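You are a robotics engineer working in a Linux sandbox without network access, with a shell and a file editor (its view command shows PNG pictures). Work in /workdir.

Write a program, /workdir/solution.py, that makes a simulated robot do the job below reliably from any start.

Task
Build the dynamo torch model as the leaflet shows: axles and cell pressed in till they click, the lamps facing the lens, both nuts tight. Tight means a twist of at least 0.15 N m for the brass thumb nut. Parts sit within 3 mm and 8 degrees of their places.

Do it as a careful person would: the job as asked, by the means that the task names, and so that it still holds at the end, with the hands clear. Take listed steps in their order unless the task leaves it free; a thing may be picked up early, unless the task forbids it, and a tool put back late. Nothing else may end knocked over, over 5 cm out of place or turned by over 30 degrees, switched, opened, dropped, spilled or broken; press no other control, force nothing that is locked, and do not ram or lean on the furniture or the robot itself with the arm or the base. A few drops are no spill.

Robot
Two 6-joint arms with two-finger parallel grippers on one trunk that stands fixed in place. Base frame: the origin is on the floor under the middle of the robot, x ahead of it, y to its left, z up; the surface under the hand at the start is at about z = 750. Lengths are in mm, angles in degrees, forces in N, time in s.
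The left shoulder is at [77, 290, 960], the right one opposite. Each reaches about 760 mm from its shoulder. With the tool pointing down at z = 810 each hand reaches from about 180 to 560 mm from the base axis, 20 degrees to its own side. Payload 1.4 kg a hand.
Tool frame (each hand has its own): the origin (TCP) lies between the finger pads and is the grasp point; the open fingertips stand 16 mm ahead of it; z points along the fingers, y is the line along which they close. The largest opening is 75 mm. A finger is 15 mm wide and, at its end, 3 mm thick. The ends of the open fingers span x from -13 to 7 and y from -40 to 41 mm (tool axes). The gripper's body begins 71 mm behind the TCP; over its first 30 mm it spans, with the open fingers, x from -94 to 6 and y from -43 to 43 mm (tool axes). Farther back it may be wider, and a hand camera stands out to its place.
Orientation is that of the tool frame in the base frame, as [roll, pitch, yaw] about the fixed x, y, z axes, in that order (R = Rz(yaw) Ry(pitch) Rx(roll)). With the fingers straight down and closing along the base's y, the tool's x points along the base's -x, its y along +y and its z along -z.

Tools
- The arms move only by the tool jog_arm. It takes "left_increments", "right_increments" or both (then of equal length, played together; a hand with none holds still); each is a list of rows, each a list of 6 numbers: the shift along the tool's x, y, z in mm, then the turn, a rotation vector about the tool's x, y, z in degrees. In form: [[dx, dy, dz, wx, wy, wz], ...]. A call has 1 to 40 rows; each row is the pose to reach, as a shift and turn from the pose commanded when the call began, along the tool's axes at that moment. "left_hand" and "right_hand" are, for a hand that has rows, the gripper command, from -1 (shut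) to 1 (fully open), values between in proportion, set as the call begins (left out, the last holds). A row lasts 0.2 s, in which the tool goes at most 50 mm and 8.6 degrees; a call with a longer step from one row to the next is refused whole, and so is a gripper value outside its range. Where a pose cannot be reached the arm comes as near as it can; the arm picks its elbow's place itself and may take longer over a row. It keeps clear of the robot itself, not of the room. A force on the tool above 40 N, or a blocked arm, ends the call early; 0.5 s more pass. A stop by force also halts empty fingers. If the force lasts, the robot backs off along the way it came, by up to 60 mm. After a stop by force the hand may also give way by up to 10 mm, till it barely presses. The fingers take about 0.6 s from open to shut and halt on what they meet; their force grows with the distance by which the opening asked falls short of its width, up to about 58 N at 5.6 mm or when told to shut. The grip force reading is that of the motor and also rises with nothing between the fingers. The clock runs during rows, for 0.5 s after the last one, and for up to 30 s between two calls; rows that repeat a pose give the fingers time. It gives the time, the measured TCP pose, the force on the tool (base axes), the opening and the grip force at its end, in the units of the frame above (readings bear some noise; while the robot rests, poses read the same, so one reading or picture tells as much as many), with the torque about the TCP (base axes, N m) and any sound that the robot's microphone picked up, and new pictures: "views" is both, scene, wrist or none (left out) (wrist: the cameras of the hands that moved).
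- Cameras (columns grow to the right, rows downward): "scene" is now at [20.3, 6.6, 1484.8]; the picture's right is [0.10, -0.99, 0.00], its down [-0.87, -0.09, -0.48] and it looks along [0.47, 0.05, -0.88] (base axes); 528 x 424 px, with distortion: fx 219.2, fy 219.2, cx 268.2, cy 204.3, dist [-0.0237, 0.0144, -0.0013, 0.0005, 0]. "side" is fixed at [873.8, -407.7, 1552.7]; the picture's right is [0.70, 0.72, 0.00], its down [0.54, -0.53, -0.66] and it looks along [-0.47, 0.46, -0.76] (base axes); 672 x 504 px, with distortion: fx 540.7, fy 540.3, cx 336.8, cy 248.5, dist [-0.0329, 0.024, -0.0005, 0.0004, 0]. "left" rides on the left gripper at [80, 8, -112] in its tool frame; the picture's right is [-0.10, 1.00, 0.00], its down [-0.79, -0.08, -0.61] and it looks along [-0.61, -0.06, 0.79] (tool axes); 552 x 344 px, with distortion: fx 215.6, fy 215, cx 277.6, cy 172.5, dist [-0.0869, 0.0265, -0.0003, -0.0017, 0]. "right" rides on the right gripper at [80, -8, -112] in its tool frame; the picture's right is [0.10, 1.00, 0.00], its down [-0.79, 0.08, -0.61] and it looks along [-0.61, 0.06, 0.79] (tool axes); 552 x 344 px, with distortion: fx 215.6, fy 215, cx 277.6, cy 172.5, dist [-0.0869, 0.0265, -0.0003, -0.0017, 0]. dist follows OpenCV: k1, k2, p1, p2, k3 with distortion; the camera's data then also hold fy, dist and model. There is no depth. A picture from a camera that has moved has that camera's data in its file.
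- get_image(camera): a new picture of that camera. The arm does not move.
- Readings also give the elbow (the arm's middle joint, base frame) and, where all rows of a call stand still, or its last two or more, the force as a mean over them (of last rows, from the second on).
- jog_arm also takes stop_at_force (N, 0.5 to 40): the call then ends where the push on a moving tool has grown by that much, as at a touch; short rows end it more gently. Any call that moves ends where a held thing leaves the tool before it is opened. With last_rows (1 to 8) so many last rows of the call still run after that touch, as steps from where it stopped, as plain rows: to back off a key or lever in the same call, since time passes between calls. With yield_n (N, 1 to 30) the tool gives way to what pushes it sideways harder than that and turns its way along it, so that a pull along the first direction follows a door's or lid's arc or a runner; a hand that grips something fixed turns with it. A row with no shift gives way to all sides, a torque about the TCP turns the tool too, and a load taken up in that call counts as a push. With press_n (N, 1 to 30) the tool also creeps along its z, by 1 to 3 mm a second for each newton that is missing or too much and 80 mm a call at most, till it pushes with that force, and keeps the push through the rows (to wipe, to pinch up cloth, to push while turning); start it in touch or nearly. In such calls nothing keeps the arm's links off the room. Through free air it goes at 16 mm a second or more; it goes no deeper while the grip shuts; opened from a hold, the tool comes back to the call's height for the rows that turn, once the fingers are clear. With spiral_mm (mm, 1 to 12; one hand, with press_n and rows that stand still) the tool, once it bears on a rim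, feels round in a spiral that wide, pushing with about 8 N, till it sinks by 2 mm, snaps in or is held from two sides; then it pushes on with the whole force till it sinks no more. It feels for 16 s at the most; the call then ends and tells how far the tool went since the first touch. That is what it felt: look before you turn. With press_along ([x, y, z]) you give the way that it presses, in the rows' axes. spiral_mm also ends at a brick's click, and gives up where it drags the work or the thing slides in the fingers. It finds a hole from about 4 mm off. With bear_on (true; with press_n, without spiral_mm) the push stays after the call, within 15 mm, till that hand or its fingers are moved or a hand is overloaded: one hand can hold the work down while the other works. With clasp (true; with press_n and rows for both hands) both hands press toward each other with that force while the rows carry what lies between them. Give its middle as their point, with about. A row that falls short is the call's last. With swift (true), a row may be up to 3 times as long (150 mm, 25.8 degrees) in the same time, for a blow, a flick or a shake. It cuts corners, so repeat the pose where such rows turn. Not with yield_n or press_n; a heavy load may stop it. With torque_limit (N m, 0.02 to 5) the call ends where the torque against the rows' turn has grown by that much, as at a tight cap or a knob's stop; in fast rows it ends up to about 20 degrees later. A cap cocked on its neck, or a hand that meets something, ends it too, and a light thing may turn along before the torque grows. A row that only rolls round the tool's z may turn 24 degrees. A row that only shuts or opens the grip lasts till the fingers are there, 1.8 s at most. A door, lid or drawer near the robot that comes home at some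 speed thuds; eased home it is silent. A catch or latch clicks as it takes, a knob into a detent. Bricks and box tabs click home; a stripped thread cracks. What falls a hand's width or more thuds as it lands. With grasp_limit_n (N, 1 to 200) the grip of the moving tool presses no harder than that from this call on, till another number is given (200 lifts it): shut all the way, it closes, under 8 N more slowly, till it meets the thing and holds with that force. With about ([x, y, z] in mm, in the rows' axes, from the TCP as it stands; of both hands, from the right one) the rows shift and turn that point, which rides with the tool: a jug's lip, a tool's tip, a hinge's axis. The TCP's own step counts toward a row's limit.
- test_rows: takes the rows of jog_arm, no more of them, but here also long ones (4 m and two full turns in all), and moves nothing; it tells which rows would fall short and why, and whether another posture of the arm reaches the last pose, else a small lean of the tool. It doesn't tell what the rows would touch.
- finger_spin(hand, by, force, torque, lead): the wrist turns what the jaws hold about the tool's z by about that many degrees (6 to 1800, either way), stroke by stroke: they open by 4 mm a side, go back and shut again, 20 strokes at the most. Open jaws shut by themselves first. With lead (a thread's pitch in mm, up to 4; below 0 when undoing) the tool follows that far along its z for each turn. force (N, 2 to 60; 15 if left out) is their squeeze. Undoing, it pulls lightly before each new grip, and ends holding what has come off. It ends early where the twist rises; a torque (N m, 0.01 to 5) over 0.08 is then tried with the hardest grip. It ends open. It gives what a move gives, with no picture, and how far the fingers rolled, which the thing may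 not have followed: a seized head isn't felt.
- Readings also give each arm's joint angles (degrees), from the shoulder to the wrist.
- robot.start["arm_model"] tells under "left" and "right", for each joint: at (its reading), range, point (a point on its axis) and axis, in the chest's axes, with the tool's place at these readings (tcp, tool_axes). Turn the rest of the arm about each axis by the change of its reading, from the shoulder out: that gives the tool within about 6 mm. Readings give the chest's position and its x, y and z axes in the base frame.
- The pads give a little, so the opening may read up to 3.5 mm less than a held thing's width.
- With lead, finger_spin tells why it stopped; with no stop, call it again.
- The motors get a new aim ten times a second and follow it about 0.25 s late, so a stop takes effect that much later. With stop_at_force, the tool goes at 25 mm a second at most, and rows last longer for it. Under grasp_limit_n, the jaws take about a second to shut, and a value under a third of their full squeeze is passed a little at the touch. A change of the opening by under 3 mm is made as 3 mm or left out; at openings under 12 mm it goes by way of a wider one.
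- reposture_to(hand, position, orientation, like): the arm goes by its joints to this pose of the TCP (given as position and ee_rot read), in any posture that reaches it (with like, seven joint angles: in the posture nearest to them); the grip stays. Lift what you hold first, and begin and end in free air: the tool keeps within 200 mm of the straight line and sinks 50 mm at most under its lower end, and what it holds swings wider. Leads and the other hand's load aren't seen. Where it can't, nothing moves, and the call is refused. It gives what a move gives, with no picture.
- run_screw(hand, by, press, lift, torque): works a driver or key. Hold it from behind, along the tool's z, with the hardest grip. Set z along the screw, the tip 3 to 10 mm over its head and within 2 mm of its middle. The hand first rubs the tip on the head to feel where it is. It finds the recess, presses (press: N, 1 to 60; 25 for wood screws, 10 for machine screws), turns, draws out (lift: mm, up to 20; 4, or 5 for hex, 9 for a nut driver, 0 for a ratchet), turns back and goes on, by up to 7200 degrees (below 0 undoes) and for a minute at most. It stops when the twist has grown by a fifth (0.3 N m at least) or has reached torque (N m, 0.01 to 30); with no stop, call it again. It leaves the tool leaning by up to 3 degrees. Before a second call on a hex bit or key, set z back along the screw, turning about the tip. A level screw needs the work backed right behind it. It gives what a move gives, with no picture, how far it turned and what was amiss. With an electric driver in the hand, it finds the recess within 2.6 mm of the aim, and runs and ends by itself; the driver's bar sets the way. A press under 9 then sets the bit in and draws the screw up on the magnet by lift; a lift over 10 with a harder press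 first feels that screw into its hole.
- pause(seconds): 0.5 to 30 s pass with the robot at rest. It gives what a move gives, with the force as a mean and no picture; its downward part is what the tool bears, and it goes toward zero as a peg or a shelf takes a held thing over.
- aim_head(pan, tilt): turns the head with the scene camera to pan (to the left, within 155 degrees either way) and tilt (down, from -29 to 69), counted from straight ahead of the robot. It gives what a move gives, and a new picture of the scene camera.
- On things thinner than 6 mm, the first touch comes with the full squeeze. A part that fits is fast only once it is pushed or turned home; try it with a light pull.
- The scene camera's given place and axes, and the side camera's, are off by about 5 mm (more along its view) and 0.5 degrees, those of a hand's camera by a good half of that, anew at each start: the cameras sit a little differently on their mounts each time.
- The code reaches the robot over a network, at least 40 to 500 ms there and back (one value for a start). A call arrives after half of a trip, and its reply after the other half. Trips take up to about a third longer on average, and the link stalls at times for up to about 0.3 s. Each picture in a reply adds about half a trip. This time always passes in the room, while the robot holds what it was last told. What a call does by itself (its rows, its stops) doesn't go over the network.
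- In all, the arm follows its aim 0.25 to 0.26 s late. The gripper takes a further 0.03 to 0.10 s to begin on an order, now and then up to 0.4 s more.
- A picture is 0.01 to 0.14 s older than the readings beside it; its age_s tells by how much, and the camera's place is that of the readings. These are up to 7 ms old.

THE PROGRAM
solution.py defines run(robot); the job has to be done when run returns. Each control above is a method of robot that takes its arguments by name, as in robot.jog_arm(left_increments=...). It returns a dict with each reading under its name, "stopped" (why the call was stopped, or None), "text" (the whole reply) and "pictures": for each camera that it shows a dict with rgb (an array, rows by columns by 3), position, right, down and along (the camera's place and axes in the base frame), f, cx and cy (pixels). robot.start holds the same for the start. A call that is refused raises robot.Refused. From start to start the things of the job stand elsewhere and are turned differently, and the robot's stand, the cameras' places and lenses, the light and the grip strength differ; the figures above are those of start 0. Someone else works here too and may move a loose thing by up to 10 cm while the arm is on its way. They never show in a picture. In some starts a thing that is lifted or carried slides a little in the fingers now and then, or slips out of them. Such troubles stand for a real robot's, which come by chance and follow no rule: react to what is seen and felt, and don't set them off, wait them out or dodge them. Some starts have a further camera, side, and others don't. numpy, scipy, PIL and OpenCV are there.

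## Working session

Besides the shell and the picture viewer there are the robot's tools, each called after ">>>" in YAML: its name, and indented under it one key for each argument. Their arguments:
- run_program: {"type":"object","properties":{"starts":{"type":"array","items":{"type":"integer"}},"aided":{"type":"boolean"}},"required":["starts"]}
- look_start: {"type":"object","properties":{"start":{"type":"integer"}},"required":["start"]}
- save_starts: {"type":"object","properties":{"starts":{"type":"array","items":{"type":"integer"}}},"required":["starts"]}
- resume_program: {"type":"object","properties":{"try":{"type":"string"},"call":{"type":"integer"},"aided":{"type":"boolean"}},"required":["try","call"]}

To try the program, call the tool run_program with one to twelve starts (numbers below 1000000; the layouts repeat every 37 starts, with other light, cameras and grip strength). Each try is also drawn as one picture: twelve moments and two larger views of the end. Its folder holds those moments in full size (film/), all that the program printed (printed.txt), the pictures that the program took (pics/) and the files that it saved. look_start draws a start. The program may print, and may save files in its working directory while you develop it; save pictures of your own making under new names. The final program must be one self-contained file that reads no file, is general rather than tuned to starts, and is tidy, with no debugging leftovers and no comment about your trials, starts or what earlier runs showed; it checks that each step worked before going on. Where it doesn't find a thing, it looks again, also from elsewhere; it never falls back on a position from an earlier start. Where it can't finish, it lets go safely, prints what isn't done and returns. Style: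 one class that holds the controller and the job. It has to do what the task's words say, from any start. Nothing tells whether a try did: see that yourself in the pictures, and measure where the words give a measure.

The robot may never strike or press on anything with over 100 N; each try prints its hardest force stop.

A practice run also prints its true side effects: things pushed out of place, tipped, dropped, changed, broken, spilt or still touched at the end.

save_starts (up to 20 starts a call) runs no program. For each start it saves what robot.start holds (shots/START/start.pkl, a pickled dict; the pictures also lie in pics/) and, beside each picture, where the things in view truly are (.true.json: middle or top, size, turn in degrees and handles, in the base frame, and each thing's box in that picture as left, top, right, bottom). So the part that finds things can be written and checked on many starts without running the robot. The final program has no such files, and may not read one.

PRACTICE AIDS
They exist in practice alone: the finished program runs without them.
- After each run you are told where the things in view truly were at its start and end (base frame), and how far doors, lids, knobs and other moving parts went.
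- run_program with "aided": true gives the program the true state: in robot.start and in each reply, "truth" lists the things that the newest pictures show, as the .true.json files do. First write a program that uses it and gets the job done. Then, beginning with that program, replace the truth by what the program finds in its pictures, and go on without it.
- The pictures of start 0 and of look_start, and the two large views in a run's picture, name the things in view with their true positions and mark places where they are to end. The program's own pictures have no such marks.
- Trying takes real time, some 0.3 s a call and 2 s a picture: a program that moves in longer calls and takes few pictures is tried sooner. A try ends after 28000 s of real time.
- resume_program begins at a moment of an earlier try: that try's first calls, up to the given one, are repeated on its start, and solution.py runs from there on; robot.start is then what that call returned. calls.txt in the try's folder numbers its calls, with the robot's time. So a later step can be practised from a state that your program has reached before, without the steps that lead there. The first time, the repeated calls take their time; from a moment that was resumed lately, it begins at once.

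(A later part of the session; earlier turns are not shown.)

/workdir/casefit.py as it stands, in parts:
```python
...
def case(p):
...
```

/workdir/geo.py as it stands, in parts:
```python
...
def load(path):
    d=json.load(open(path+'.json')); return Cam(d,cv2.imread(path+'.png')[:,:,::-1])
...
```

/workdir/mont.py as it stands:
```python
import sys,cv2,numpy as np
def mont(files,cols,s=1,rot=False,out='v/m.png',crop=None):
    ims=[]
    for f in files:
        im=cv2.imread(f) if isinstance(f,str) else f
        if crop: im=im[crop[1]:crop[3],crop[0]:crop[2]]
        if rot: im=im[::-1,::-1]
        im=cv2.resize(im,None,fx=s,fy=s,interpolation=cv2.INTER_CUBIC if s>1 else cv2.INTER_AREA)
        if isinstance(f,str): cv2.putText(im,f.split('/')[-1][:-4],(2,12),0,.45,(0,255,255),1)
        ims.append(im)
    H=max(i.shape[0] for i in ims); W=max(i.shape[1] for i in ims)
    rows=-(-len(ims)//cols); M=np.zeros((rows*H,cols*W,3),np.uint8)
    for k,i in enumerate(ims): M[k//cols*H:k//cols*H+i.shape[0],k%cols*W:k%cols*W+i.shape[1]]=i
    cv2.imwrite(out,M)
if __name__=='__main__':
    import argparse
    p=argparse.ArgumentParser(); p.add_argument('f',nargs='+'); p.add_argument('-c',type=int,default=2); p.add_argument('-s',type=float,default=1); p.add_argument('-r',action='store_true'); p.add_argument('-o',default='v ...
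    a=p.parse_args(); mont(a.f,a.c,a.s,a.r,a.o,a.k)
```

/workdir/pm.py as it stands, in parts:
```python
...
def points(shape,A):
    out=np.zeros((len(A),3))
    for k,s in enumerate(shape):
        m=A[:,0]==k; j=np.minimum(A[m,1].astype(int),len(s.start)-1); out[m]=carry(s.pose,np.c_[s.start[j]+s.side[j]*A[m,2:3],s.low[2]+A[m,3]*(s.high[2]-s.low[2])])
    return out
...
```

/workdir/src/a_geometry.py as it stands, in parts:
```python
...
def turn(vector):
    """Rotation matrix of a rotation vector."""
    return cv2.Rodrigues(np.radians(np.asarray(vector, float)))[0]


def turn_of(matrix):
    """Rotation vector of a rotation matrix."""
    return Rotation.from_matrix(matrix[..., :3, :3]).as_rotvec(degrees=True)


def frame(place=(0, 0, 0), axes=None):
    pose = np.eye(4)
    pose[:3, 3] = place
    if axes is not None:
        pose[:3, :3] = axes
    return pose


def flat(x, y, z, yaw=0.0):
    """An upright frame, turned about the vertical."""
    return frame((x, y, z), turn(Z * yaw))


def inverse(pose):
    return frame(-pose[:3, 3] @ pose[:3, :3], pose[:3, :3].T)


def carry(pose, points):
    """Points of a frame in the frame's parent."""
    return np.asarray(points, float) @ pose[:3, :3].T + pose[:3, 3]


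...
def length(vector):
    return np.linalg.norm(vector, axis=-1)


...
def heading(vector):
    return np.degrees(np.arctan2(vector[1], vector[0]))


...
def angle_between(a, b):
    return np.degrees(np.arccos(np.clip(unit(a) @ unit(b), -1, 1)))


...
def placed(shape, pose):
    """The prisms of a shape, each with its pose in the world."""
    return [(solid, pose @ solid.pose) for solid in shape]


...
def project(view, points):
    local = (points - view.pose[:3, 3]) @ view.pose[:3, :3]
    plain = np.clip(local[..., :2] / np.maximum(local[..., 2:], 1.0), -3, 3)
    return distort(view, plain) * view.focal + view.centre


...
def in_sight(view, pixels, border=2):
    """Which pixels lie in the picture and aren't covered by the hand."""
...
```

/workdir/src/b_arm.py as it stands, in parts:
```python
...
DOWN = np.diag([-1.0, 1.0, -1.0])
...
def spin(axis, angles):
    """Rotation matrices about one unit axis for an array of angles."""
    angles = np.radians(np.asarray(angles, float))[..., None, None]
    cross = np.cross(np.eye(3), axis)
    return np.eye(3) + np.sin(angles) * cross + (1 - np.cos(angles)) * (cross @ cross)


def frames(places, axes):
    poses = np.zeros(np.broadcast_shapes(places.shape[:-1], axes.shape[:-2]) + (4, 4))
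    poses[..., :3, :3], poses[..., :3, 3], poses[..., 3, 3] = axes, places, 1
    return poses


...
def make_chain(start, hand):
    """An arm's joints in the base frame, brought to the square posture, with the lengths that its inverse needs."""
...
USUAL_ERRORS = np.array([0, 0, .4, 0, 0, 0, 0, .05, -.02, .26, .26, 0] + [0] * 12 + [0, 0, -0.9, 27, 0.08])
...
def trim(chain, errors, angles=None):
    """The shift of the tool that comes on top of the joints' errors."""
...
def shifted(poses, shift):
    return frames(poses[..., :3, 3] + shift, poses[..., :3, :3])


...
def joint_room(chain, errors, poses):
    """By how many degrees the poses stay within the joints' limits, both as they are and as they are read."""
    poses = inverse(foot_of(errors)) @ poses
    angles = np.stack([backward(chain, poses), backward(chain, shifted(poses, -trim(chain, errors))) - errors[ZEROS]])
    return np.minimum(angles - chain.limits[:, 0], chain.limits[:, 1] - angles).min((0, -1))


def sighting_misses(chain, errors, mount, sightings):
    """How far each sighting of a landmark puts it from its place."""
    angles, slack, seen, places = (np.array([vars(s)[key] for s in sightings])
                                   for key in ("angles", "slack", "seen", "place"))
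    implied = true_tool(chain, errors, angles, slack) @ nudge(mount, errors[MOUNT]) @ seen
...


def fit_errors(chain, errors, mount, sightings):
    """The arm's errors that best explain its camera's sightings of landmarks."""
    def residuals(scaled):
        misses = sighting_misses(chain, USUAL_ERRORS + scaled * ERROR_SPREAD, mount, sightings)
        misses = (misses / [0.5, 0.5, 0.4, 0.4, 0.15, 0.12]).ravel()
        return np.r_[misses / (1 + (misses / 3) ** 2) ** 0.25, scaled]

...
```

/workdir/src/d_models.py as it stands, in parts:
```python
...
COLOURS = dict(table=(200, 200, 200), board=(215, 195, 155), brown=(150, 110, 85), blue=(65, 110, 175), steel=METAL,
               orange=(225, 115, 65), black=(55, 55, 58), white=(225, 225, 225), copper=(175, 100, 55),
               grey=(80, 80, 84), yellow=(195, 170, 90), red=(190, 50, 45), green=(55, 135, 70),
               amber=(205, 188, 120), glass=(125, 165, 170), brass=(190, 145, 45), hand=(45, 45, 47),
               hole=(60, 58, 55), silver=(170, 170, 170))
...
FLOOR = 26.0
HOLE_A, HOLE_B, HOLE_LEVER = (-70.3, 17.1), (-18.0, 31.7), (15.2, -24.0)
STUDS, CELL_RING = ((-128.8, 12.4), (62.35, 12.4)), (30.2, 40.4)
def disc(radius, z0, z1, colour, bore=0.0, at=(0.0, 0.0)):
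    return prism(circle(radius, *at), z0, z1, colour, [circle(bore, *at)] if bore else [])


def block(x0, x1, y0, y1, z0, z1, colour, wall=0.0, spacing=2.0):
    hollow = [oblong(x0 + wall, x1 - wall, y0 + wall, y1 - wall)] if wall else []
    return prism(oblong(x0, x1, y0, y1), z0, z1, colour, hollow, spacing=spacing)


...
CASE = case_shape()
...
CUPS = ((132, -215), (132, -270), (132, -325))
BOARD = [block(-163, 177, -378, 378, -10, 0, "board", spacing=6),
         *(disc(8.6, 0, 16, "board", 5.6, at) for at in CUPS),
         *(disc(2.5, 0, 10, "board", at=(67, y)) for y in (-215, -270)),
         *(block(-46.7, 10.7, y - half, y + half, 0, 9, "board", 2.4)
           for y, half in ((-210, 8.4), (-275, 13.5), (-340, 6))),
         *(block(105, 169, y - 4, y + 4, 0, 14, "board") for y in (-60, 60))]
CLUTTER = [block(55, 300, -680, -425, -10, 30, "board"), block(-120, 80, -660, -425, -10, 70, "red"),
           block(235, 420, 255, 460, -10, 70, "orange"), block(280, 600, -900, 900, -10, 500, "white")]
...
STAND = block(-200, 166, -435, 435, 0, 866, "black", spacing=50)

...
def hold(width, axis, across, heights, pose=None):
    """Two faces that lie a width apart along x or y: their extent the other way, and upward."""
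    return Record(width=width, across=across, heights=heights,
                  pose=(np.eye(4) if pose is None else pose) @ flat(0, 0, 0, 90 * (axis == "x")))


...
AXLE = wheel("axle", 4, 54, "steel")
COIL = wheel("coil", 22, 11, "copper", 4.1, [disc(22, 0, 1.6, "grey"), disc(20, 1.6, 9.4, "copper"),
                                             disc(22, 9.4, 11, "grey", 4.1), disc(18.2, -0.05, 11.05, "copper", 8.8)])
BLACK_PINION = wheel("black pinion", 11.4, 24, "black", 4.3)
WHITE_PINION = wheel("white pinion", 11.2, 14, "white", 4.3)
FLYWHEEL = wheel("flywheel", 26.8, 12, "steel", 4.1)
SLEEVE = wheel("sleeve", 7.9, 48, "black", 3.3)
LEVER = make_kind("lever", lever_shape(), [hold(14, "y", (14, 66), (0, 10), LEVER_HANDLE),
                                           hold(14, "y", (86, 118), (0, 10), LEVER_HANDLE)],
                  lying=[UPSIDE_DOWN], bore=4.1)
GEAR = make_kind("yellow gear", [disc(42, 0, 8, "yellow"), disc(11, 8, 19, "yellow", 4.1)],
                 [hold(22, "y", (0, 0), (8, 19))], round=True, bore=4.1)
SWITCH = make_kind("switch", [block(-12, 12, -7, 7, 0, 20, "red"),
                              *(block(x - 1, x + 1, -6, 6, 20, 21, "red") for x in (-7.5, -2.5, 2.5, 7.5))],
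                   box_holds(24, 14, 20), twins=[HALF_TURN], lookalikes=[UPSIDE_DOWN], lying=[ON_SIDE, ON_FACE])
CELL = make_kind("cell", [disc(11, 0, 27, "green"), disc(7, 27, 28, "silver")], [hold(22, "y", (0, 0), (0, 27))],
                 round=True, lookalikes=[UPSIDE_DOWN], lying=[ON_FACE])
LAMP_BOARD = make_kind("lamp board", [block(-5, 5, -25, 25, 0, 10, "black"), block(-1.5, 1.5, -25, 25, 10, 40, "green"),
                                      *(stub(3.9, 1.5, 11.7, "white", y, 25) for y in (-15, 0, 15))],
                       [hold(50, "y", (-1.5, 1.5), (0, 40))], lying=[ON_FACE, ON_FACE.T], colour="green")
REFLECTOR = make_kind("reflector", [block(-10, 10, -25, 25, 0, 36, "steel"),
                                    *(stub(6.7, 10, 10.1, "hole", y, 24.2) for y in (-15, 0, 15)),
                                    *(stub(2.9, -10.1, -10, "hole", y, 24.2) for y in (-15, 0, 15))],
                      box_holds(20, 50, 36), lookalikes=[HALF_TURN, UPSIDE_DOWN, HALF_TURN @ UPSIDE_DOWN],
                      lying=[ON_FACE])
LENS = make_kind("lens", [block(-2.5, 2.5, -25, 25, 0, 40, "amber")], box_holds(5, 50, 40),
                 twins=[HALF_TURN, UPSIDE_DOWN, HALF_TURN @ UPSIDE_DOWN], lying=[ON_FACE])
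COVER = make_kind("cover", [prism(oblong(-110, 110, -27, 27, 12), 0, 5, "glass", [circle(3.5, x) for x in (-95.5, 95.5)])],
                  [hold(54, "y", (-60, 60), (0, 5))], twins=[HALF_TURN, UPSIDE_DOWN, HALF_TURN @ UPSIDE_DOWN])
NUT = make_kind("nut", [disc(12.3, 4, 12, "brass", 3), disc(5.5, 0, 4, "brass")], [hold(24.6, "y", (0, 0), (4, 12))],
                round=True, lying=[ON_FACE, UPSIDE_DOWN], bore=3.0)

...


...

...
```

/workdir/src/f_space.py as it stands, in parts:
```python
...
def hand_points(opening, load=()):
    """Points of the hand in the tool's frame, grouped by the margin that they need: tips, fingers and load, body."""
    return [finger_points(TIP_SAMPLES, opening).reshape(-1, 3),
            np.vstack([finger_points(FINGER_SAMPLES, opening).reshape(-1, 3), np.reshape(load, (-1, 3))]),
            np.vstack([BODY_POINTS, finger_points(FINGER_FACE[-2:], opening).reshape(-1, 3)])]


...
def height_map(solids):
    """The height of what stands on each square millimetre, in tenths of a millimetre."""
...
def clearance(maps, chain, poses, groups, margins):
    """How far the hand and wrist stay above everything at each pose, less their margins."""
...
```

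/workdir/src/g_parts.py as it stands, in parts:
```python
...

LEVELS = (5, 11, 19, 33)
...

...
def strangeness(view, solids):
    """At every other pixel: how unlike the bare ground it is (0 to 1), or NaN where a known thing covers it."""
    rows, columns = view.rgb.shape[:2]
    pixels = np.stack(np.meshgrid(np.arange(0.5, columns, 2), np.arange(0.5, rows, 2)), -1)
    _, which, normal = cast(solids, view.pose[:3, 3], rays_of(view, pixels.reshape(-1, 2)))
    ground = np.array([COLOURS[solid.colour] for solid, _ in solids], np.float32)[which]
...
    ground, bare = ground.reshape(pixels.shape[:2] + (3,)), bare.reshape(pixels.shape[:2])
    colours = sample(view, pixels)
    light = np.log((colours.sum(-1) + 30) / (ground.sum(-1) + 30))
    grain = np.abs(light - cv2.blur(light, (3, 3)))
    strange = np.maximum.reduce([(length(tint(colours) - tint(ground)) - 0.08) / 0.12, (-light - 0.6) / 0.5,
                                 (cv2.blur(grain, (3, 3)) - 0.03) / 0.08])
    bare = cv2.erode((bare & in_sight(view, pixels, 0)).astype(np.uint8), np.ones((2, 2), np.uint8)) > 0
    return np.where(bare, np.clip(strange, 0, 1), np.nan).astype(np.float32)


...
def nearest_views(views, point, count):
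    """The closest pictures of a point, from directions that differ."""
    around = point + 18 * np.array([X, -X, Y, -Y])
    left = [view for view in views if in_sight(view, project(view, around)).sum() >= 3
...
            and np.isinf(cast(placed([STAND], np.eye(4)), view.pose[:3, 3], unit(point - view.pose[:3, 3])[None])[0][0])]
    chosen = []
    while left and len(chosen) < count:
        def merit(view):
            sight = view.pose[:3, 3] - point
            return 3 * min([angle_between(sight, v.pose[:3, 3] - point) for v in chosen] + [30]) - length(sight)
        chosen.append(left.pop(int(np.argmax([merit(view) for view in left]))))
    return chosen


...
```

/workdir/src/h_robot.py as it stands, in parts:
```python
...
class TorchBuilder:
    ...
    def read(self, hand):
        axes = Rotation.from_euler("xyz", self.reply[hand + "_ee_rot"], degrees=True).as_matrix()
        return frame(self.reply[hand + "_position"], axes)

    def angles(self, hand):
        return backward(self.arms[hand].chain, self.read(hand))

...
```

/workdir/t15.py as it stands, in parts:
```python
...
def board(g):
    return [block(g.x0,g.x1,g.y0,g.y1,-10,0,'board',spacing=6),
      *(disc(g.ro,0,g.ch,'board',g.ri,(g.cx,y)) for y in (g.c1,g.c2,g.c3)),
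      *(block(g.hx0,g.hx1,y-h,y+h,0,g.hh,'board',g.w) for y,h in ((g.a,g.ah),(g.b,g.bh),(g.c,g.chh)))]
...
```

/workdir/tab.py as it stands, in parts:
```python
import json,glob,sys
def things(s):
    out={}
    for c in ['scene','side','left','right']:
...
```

>>> run_program:
  starts: [1,2,8]
  aided: true

```text
start 1: the program ran to its end; ended at 408 s after 212 calls; force stops 0; side effects: none; picture: runs/015_start1/film.png
truly, at the start (base frame, mm): torch model case middle [355.0, 145.0, 805.0], turned -90.0 degrees; toothed lever middle [275.0, 398.0, 765.0], turned -69.0 degrees; black pinion middle [162.0, 489.0, 761.0], turned -84.0 degrees; copper coil middle [392.0, 360.0, 766.0], turned -90.0 degrees; model flywheel middle [497.0, 295.0, 766.0], turned 89.0 degrees; short white pinion middle [380.0, 432.0, 767.0], turned -63.0 degrees; yellow gear middle [504.0, 418.0, 769.0], turned 55.0 degrees; red switch block middle [216.0, -1.0, 770.0], turned -126.0 degrees; lamp board middle [357.0, -46.0, 780.0], turned -99.0 degrees; model reflector middle [513.0, -260.0, 760.0], turned -79.0 degrees; model lens middle [337.0, -195.0, 780.0], turned -90.0 degrees; spacer sleeve middle [285.0, -103.0, 784.0], turned 24.0 degrees; spacer sleeve middle [278.0, -197.0, 784.0], turned 131.0 degrees; clear cover middle [492.0, 145.0, 776.0], turned -90.0 degrees; steel axle middle [487.0, -70.0, 787.0], turned -90.0 degrees; steel axle middle [487.0, -125.0, 787.0], turned -90.0 degrees
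truly, at the end (base frame, mm): torch model case middle [355.0, 145.0, 805.0], turned -90.0 degrees; toothed lever middle [275.0, 398.0, 765.0], turned -69.0 degrees; black pinion middle [162.0, 489.0, 761.0], turned -84.0 degrees; copper coil middle [392.0, 360.0, 766.0], turned -90.0 degrees; model flywheel middle [497.0, 295.0, 766.0], turned 89.0 degrees; short white pinion middle [380.0, 432.0, 767.0], turned -63.0 degrees; yellow gear middle [504.0, 418.0, 769.0], turned 55.0 degrees; red switch block middle [216.0, -1.0, 770.0], turned -126.0 degrees; lamp board middle [357.0, -46.0, 780.0], turned -99.0 degrees; model reflector middle [513.0, -260.0, 760.0], turned -79.0 degrees; model lens middle [337.0, -195.0, 780.0], turned -90.0 degrees; spacer sleeve middle [285.0, -103.0, 784.0], turned 24.0 degrees; spacer sleeve middle [278.0, -197.0, 784.0], turned 131.0 degrees; clear cover middle [492.0, 145.0, 776.0], turned -90.0 degrees; steel axle middle [487.0, -70.0, 787.0], turned -90.0 degrees; steel axle middle [487.0, -125.0, 787.0], turned -90.0 degrees

start 2: the program ran to its end; ended at 362 s after 211 calls; force stops 0; side effects: none; picture: runs/015_start2/film.png
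truly, at the start (base frame, mm): torch model case middle [355.0, 195.0, 805.0], turned -90.0 degrees; toothed lever middle [254.0, 465.0, 765.0], turned -153.0 degrees; black pinion middle [367.0, 535.0, 772.0], turned -90.0 degrees; copper coil middle [392.0, 410.0, 766.0], turned -90.0 degrees; model flywheel middle [522.0, 382.0, 766.0], turned 148.0 degrees; short white pinion middle [226.0, 234.0, 767.0], turned 179.0 degrees; yellow gear middle [467.0, 515.0, 769.0], turned -90.0 degrees; red switch block middle [237.0, 84.0, 770.0], turned 71.0 degrees; lamp board middle [251.0, -16.0, 780.0], turned -123.0 degrees; model reflector middle [391.0, -77.0, 778.0], turned 160.0 degrees; model lens middle [337.0, -145.0, 780.0], turned -90.0 degrees; spacer sleeve middle [339.0, -59.0, 784.0], turned 63.0 degrees; spacer sleeve middle [452.0, -75.0, 784.0], turned -94.0 degrees; clear cover middle [492.0, 195.0, 776.0], turned -90.0 degrees; steel axle middle [487.0, -20.0, 787.0], turned -90.0 degrees; steel axle middle [487.0, -75.0, 787.0], turned -90.0 degrees
truly, at the end (base frame, mm): torch model case middle [355.0, 195.0, 805.0], turned -90.0 degrees; toothed lever middle [254.0, 465.0, 765.0], turned -153.0 degrees; black pinion middle [367.0, 535.0, 772.0], turned -90.0 degrees; copper coil middle [392.0, 410.0, 766.0], turned -90.0 degrees; model flywheel middle [522.0, 382.0, 766.0], turned 148.0 degrees; short white pinion middle [226.0, 234.0, 767.0], turned 179.0 degrees; yellow gear middle [467.0, 515.0, 769.0], turned -90.0 degrees; red switch block middle [237.0, 84.0, 770.0], turned 71.0 degrees; lamp board middle [251.0, -16.0, 780.0], turned -123.0 degrees; model reflector middle [391.0, -77.0, 778.0], turned 160.0 degrees; model lens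 middle [337.0, -145.0, 780.0], turned -90.0 degrees; spacer sleeve middle [339.0, -59.0, 784.0], turned 63.0 degrees; spacer sleeve middle [452.0, -75.0, 784.0], turned -94.0 degrees; clear cover middle [492.0, 195.0, 776.0], turned -90.0 degrees; steel axle middle [487.0, -20.0, 787.0], turned -90.0 degrees; steel axle middle [487.0, -75.0, 787.0], turned -90.0 degrees

start 8: the program ran to its end; ended at 377 s after 216 calls; force stops 0; side effects: none; picture: runs/015_start8/film.png
truly, at the start (base frame, mm): torch model case middle [455.0, 95.0, 805.0], turned -90.0 degrees; toothed lever middle [366.0, 363.0, 765.0], turned -90.0 degrees; black pinion middle [376.0, 454.0, 772.0], turned -87.0 degrees; copper coil middle [323.0, 84.0, 766.0], turned -145.0 degrees; model flywheel middle [639.0, 312.0, 764.0], turned -133.0 degrees; short white pinion middle [310.0, 264.0, 767.0], turned 114.0 degrees; yellow gear middle [567.0, 415.0, 769.0], turned -90.0 degrees; red switch block middle [619.0, -85.0, 770.0], turned 35.0 degrees; lamp board middle [477.0, -108.0, 780.0], turned 28.0 degrees; model reflector middle [363.0, -234.0, 778.0], turned 75.0 degrees; model lens middle [437.0, -245.0, 780.0], turned -90.0 degrees; spacer sleeve middle [379.0, -144.0, 784.0], turned -11.0 degrees; spacer sleeve middle [360.0, -299.0, 774.0], turned 143.0 degrees; clear cover middle [592.0, 95.0, 776.0], turned -90.0 degrees; steel axle middle [587.0, -120.0, 787.0], turned -90.0 degrees; steel axle middle [587.0, -175.0, 787.0], turned -90.0 degrees
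truly, at the end (base frame, mm): torch model case middle [455.0, 95.0, 805.0], turned -90.0 degrees; toothed lever middle [366.0, 363.0, 765.0], turned -90.0 degrees; black pinion middle [376.0, 454.0, 772.0], turned -87.0 degrees; copper coil middle [323.0, 84.0, 766.0], turned -145.0 degrees; model flywheel middle [639.0, 312.0, 764.0], turned -133.0 degrees; short white pinion middle [310.0, 264.0, 767.0], turned 114.0 degrees; yellow gear middle [567.0, 415.0, 769.0], turned -90.0 degrees; red switch block middle [619.0, -85.0, 770.0], turned 35.0 degrees; lamp board middle [477.0, -108.0, 780.0], turned 28.0 degrees; model reflector middle [363.0, -234.0, 778.0], turned 75.0 degrees; model lens middle [437.0, -245.0, 780.0], turned -90.0 degrees; spacer sleeve middle [379.0, -144.0, 784.0], turned -11.0 degrees; spacer sleeve middle [360.0, -299.0, 774.0], turned 143.0 degrees; clear cover middle [592.0, 95.0, 776.0], turned -90.0 degrees; steel axle middle [587.0, -120.0, 787.0], turned -90.0 degrees; steel axle middle [587.0, -175.0, 787.0], turned -90.0 degrees
```

```bash
cd /workdir && cat > t33.py <<'E'
import os; os.environ['OPENBLAS_NUM_THREADS']='1'
from dev import *
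for s in (1,2,8):
  for h,(out,a) in pickle.load(open(f'runs/015_start{s}/many.pkl','rb')).items():
    out=[o for o in out if o.share>.6]; m0=sighting_misses(a.chain,a.errors,a.mount,out); e=fit_errors(a.chain,a.errors,a.mount,out); m=sighting_misses(a.chain,e,a.mount,out)
    print(s,h,len(out),'held-out',np.sqrt((m0**2).mean(0)),'refit',m.std(0),'trim',trim(a.chain,e),e[24:])
    for k in np.argsort(-length(m[:,:3]))[:3]: print('    ',out[k].angles.round(),m[k],trim(a.chain,e,out[k].angles).round(1),int(out[k].count),out[k].slack)
E
python t33.py
```

```text
1 left 36 held-out [0.46 0.67 0.34 0.15 0.27 0.08] refit [0.35 0.47 0.28 0.1  0.17 0.07] trim [ 8.28 -3.14  0.63] [ 0.29  0.24 -0.83 27.    0.09]
     [ 39.  48.  59.  78. 101.  25.] [-0.37  1.3   0.64  0.18  0.39  0.07] [ 8.3 -3.1  0.6] 992 1.0
     [13. 23. 79. 76. 88. 28.] [ 0.38 -0.98 -0.3  -0.04 -0.07 -0.02] [ 8.3 -3.1  0.6] 522 -1.0
     [ 47.  36.  73.  70. 103.   1.] [ 0.25 -0.85  0.4  -0.27  0.44 -0.15] [ 8.3 -3.1  0.6] 827 -1.0
1 right 36 held-out [1.01 0.61 0.41 0.17 0.33 0.08] refit [0.38 0.46 0.36 0.17 0.31 0.08] trim [14.2   6.81  2.17] [-0.37 -0.71 -0.75 27.99  0.09]
     [ 48.  41.  68.  47.  53. -68.] [ 1.14 -0.42  0.37 -0.03 -0.79  0.06] [14.2  6.8  2.2] 600 1.0
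     [ 37.  48.  43.  73.  50. -45.] [ 0.17 -1.07  0.64 -0.18 -0.45  0.08] [13.4  6.4  2. ] 581 1.0
     [26. 37. 67. 72. 63. 99.] [ 0.55 -1.07  0.3  -0.72 -0.91  0.05] [14.2  6.8  2.2] 510 -1.0
2 left 36 held-out [0.49 0.57 0.38 0.13 0.25 0.13] refit [0.4  0.5  0.24 0.11 0.13 0.11] trim [19.14  2.93 -0.19] [ 0.22  0.02 -0.79 27.    0.09]
     [13. 19. 79. 78. 92.  4.] [ 1.21  1.12 -0.04  0.02 -0.13  0.19] [19.1  2.9 -0.2] 518 1.0
     [10. 19. 81. 76. 92. 16.] [ 1.04 -0.3  -0.35 -0.05 -0.12  0.08] [19.1  2.9 -0.2] 580 -1.0
     [ 28.  38.  71.  75. 103.  38.] [-0.44  0.98  0.09  0.02  0.23  0.14] [19.1  2.9 -0.2] 512 1.0
2 right 36 held-out [0.72 0.54 0.58 0.12 0.31 0.09] refit [0.52 0.42 0.38 0.11 0.3  0.08] trim [ 6.95  0.29 -0.2 ] [ 0.05  0.05 -0.77 27.    0.1 ]
     [46. 49. 38. 78. 83. 63.] [-1.1   0.5   0.71 -0.07  0.5   0.01] [ 6.9  0.3 -0.2] 383 -1.0
     [  54.   50.   60.   46.   58. -102.] [ 0.8  -0.93 -0.04 -0.12 -0.54  0.07] [ 6.9  0.3 -0.2] 731 -1.0
     [ 65.  62.  35.  59. 107.   5.] [ 1.03 -0.11 -0.58  0.05 -0.26  0.08] [ 6.9  0.3 -0.2] 708 1.0
8 left 36 held-out [0.56 0.58 0.37 0.15 0.25 0.11] refit [0.4  0.54 0.35 0.15 0.25 0.11] trim [2.04 4.15 0.7 ] [-0.06  0.22 -0.79 27.    0.06]
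     [ 48.  62.  33.  82. 127.  37.] [ 0.37  2.11 -0.15  0.11  0.19  0.23] [2.  4.2 0.7] 751 1.0
     [ 53.  45.  50.  82. 119.  -7.] [ 1.2  -0.13 -1.21 -0.2  -0.31 -0.19] [2.  4.2 0.7] 667 1.0
     [ 1. 35. 80. 63. 57. 23.] [-0.02  1.11  0.66  0.07  0.25  0.1 ] [2.  4.2 0.7] 428 -1.0
8 right 36 held-out [0.78 0.72 0.49 0.15 0.33 0.13] refit [0.47 0.49 0.43 0.12 0.3  0.08] trim [15.88  6.65 -3.04] [ 0.39  0.66 -0.65 24.92  0.09]
     [  37.   34.   84.   37.   55. -101.] [ 1.39 -0.48  0.98 -0.18 -0.73  0.16] [15.9  6.7 -3. ] 849 -1.0
     [ 27.  57.  46.  56.  43. -34.] [-0.5   1.55 -0.11  0.04 -0.13  0.26] [13.7  5.7 -2.6] 769 -1.0
     [29. 33. 83. 39. 63. 68.] [-0.42 -0.55 -1.24  0.07  0.08 -0.01] [15.9  6.7 -3. ] 406 -1.0
```

```bash
cd /workdir && ls runs/015_start1/pics | head -5 && python - <<'E'
s=open('src/b_arm.py').read()
s=s.replace('''    return np.c_[implied[:, :3, 3] - places[:, :3, 3], turn_of(implied[:, :3, :3] @ places[:, :3, :3].swapaxes(1, 2))]''','''    return np.c_[implied[:, :3, 3] - places[:, :3, 3], turn_of(places[:, :3, :3].swapaxes(1, 2) @ implied[:, :3, :3])]''')
s=s.replace('[0.5, 0.5, 0.5, 0.18, 0.18, 0.15]','[0.5, 0.5, 0.4, 0.4, 0.15, 0.12]')
open('src/b_arm.py','w').write(s)
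s=open('src/d_models.py').read()
s=s.replace('''STAND = block(''','''TABLE = block(-200, 235, -430, 460, -30, -10, "table", spacing=6)
STAND = block(''')
s=s.replace('disc(11.5, 4, 12, "brass", 3), disc(5.5, 0, 4, "brass")], [hold(23, "y", (0, 0), (4, 12))]','disc(12.3, 4, 12, "brass", 3), disc(5.5, 0, 4, "brass")], [hold(24.6, "y", (0, 0), (4, 12))]')
s+='''

def step(kind, place, z, travel, force=10.0, click=False):
    """One part's place in the case's frame; it is guided over the last millimetres of its travel down to it."""
    return Record(kind=kind, seat=frame((*place, z)), travel=travel, force=force, click=click, part=None)


AXLE_TOP, STUD_TOP = FLOOR + 46, FLOOR + 64.5
LEAFLET = [*((AXLE, hole, FLOOR - 8, 8, 28, True) for hole in (HOLE_A, HOLE_B, HOLE_LEVER)),
           *((kind, hole, z, AXLE_TOP - z) for kind, hole, z in (
               (COIL, HOLE_B, FLOOR), (BLACK_PINION, HOLE_A, FLOOR), (LEVER, HOLE_LEVER, FLOOR),
               (FLYWHEEL, HOLE_B, FLOOR + 11), (GEAR, HOLE_A, FLOOR + 24), (WHITE_PINION, HOLE_B, FLOOR + 23))),
           (SWITCH, (58.35, -24.1), FLOOR, 8.1), (CELL, CELL_RING, FLOOR, 7.7, 28, True),
           *((kind, (x, 12.35), FLOOR, 10.9) for kind, x in ((LAMP_BOARD, 85.5), (REFLECTOR, 112.55), (LENS, 134.15))),
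           *((SLEEVE, stud, FLOOR, STUD_TOP - FLOOR) for stud in STUDS),
           (COVER, np.mean(STUDS, 0), FLOOR + 48, STUD_TOP - FLOOR - 48),
           *((NUT, stud, FLOOR + 53, STUD_TOP - FLOOR - 53) for stud in STUDS)]

# The holders on the board, and the order in which loose parts are looked for: the most distinct ones first.
HOLDERS = [*((AXLE, flat(*cup, 0)) for cup in CUPS), (LENS, flat(-18, -340, 0, -90)), (COVER, flat(137, 0, 14, -90))]
SEARCH_ORDER = [COVER, LEVER, GEAR, COIL, SWITCH, CELL, LAMP_BOARD, NUT, LENS, BLACK_PINION, SLEEVE, WHITE_PINION,
                FLYWHEEL, REFLECTOR, AXLE]
'''
open('src/d_models.py','w').write(s)
s=open('src/g_parts.py').read()
s=s.replace('''    bare = (which < 0) | ((normal[:, 2] > 0.9) & np.array([len(s.rim) > 200 for s, _ in solids])[which])
''','''    bare = (normal[:, 2] > 0.9) & np.array([any(solid is g for g in GROUNDS) for solid, _ in solids])[which]
''').replace('''[COLOURS[solid.colour] for solid, _ in solids] + [COLOURS["table"]], np.float32)[which]''','''[COLOURS[solid.colour] for solid, _ in solids], np.float32)[which]''')
s=s.replace('LEVELS = (5, 11, 19, 33)','LEVELS = (5, 11, 19, 33)\nGROUNDS = (TABLE, BOARD[0], CASE[0], CASE[1])')
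s=s.replace('''    left = [view for view in views if in_sight(view, project(view, around)).sum() >= 3
''','''    left = [view for view in views if in_sight(view, project(view, around)).sum() >= 3
            and angle_between(point - view.pose[:3, 3], view.pose[:3, 2]) < 48
''')
open('src/g_parts.py','w').write(s)
E
cat > src/g_plan.py <<'E'


# ---------------------------------------------------------------- planning grips

SPINS = frames(np.zeros(3), spin(Z, np.arange(0, 360, 15)))
JAW_ROOM = 10.0


def spaced(low, high, spacing):
    return np.linspace(low, high, 1 + int(np.ceil((high - low) / spacing)))


def inside_finger(points, margin):
    """Which points of the tool's frame lie within the outline of a finger's face."""
    far = np.interp(points[..., 2], FINGER_FACE[5:0:-1, 1], FINGER_FACE[5:0:-1, 0])
    return (points[..., 2] < FINGERTIP + margin) & (points[..., 0] < 7 + margin) & (points[..., 0] > far - 1.4 * margin)


def grips_of(kind):
    """All sound ways to pinch a kind of part: the tool's poses in its frame, with their widths and merits."""
    if kind.grips is None:
        found = [grips_on(kind, hold, side) for hold in kind.holds for side in ((0,) if kind.round else (0, 180))]
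        kind.grips = Record(**{key: np.concatenate([vars(f)[key] for f in found]) for key in vars(found[0])})
    return kind.grips


def grips_on(kind, hold, side):
    def inner(low, high, spacing):
        inset = min(0.3 * (high - low), 5)
        return spaced(low + inset, high - inset, spacing)

    pitch, roll, x, z, depth = (values.ravel() for values in np.meshgrid(
        np.arange(-180, 180, 7.5), (0, -6, 6, -12, 12) if kind is COVER else 0, inner(*hold.across, 15),
        inner(*hold.heights, 8), (2.5, 5, 9)))
    axes = turn(Z * side) @ spin(Y, pitch) @ spin(X, roll) @ DOWN
    poses = frames(np.c_[x, 0 * x, z] + axes[:, :, 2] * (depth - FINGERTIP)[:, None], axes)
    face = np.stack(np.meshgrid(spaced(*hold.across, 2), 0, spaced(*hold.heights, 1)), -1).reshape(-1, 3)
    face = face[::1 + len(face) // 300]
    local = (face - poses[:, None, :3, 3]) @ axes
    patch = (np.abs(local[..., 0]) < 6.5) & (local[..., 2] < FINGERTIP - 1) & (local[..., 2] > -12)
    count = np.maximum(patch.sum(1), 1)
    middle = patch @ face / count[:, None]
    extent = np.sqrt(12 * (patch * length(face - middle[:, None]) ** 2).sum(1) / count)
    arm = length((middle - carry(inverse(hold.pose), kind.middle * (not kind.bore)))[:, :2])
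    poses = hold.pose @ poses
    local = (kind.points - poses[:, None, :3, 3]) @ poses[:, :3, :3]
    aside = np.abs(local[..., 1]) - hold.width / 2
    clash = (inside_finger(local, 2) & (aside > 1.5) & (aside < 22 + JAW_ROOM)) | (local[..., 2] < -55)
    keep = (extent > 3.5) & ~clash.any(1)
    merit = np.minimum(extent, 16) / 10 + np.minimum(depth, 5) / 12 - arm / 60 - np.abs(roll) / 12
    return Record(poses=poses[keep], widths=np.full(keep.sum(), hold.width), merits=merit[keep])


def variants_of(kind, pose):
    """All poses that look the same as this one."""
    poses = pose @ np.array(kind.twins)
    if kind.round:
        level = heading(pose[2, :2]) if abs(pose[2, 2]) < 0.99 else 0.0
        poses = (pose @ flat(0, 0, 0, level) @ SPINS[:, None] @ np.array(kind.twins)).reshape(-1, 4, 4)
    return poses


def rate_grips(arm, maps, kind, variants, lift, margins=TIGHT):
    """For each grip on a part: the merit of the best of its variants, and that variant; -inf where none will do."""
    grips = grips_of(kind)
    downward = -variants[:, 2, :3] @ grips.poses[:, :3, 2].T
    slanted = np.abs(variants[:, 2, :3] @ grips.poses[:, :3, 1].T)
    which, grip = np.nonzero((downward > 0.2) & (slanted < 0.26))
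    tools = variants[which] @ grips.poses[grip]
    room = joint_room(arm.chain, arm.errors, tools)
    room[room > 2] = np.minimum(room[room > 2], joint_room(arm.chain, arm.errors, shifted(tools[room > 2], lift * Z)))
    clear = np.full(len(tools), -np.inf)
    for width in np.unique(grips.widths):
        chosen = (room > 2) & (grips.widths[grip] == width)
        if chosen.any():
            clear[chosen] = clearance(maps, arm.chain, tools[chosen], hand_points(width + JAW_ROOM), margins)
    pitch = np.degrees(np.arccos(np.clip(downward[which, grip], -1, 1)))
    merit = np.minimum(room, 16) / 10 + np.minimum(clear, 4) / 6 - (pitch / 50) ** 2 - 3 * slanted[which, grip]
    merits = np.full(downward.shape, -np.inf)
    merits[which, grip] = np.where(clear > 0, merit, -np.inf)
    return merits
E
cat > t34.py <<'E'
import os; os.environ['OPENBLAS_NUM_THREADS']='1'
from dev import *
from tab import things
KN={'toothed lever':LEVER,'copper coil':COIL,'short white pinion':WHITE_PINION,'model flywheel':FLYWHEEL,'spacer sleeve':SLEEVE,'red switch block':SWITCH,'model reflector':REFLECTOR,'model lens':LENS,'clear cover':COVER,'black pinion':BLACK_PINION,'yellow gear':GEAR,'lamp board':LAMP_BOARD}
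if __name__=='__main__':
  for k in SEARCH_ORDER: t=time.time(); g=grips_of(k); print(k.name,len(k.points),len(g.poses),'%.2f %.2f'%(g.merits.min(),g.merits.max()),'%.1fs'%(time.time()-t),end='; ')
  print()
  for s in range(37):
    st=pickle.load(open(f'shots/{s}/start.pkl','rb')); arms={h:Record(chain=make_chain(st,h),errors=USUAL_ERRORS) for h in HANDS}; T=things(s)
    tc=[t for k,t in T.items() if 'case' in k[0]][0]; case=flat(*tc['centre'][:2],760,tc['yaw']); le=[t for k,t in T.items() if 'lens' in k[0]][0]; board=flat(*le['centre'][:2],760,le['yaw']+90)@frame((18,340,0))
    fixed=placed(BOARD,board)+placed(CASE,case)+placed(CLUTTER,board)+placed([STAND],np.eye(4)); parts=[[k,board@p] for k,p in HOLDERS[:3]]
    for k,t in T.items():
        if k[0] in KN and t['tilt']<3:
            K=KN[k[0]]; p=flat(*k[1][:2],t['foot_top_z'][0],t['yaw'])@frame(-K.middle*(1,1,0)); parts.append([K,p])
    line=''; t0=time.time(); done=[]
    for a in LEAFLET:
        S=step(*a); c=[p for p in parts if p[0] is S.kind]; p=c[0] if c else None
        if p: parts=[q for q in parts if q is not p]
        maps=height_map(fixed+[x for k,q in parts+done for x in placed(k.shape,q)]); best=[]; ok=''
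        for h in HANDS:
            m2=rate_grips(arms[h],maps,S.kind,variants_of(S.kind,case@S.seat),S.travel+12).max(0)
            m1=rate_grips(arms[h],maps,S.kind,variants_of(S.kind,p[1]),35).max(0) if p else 2+0*grips_of(S.kind).merits
            best.append((m1+m2+grips_of(S.kind).merits).max()); ok+=h[0]*bool(m1.max()>-9)+h[0].upper()*bool(m2.max()>-9)
        if max(best)<2.5: line+=' %s:%.1f%s'%(S.kind.name[:5],max(best),ok)
        done.append([S.kind,case@S.seat])
    print(s,case[:2,3],tc['yaw'],line,'%.0fs'%(time.time()-t0),flush=True)
E
python t34.py
```

```text
000_left.json
000_left.png
000_right.json
000_right.png
000_scene.json
cover 150 9494 -0.88 2.02 0.4s; lever 116 1264 -0.57 1.70 0.1s; yellow gear 282 8 0.70 1.21 0.0s; coil 298 288 0.70 1.61 0.0s; switch 132 3456 1.38 2.02 0.0s; cell 116 576 0.90 2.02 0.0s; lamp board 297 2880 0.94 1.96 0.0s; nut 100 288 0.60 1.31 0.0s; lens 189 8640 1.06 2.02 0.1s; black pinion 140 432 0.90 2.02 0.0s; sleeve 144 864 0.90 2.02 0.0s; white pinion 84 288 0.80 1.91 0.0s; flywheel 168 288 0.80 1.71 0.0s; reflector 306 8640 1.06 2.02 0.1s; axle 64 1008 0.90 2.02 0.0s; 
0 [455.  95.] -90.0  2s
1 [355. 145.] -90.0  2s
2 [355. 195.] -90.0  2s
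3 [355.  95.] -90.0  2s
4 [455.  45.] -90.0  2s
5 [459. 137.] -91.0  refle:-inflLrR 2s
6 [311.  51.] 90.0  lamp :-inflLrR 2s
7 [355.  45.] -90.0  2s
8 [455.  95.] -90.0  switc:-infLrR lamp :-infLrR 2s
9 [355.  45.] -90.0  2s
10 [355. 145.] -90.0  lever:-inflLR 2s
11 [410. 136.] -108.0  2s
12 [401. 149.] -78.0  lamp :-inflLrR 2s
13 [393. 141.] -91.0  2s
14 [405.  95.] -90.0  2s
15 [355.  95.] -90.0  lever:-inflLR refle:-inflLrR 2s
16 [405. 195.] -90.0  2s
17 [405.  95.] -90.0  lever:-inflLR 2s
18 [405.  95.] -90.0  2s
19 [405.  45.] -90.0  2s
20 [455. 145.] -90.0  2s
21 [300. 122.] -93.0  lever:-inflLR 2s
22 [455.  45.] -90.0  2s
23 [455. 145.] -90.0  switc:-inflLrR 2s
24 [405.  95.] -90.0  2s
25 [352. 146.] -90.0  2s
26 [355.  95.] -90.0  2s
27 [405.  95.] -90.0  2s
28 [405.  -5.] -90.0  2s
29 [355. 145.] -90.0  lever:-inflLR lamp :-inflLrR 2s
30 [355. 195.] -90.0  2s
31 [386.  44.] 83.0  2s
32 [405.  45.] -90.0  2s
33 [355. 195.] -90.0  2s
34 [352. -26.] -101.0  lamp :-infLrR 2s
35 [409.  84.] -66.0  2s
36 [370. 131.] -96.0  refle:-infLrR 2s
```

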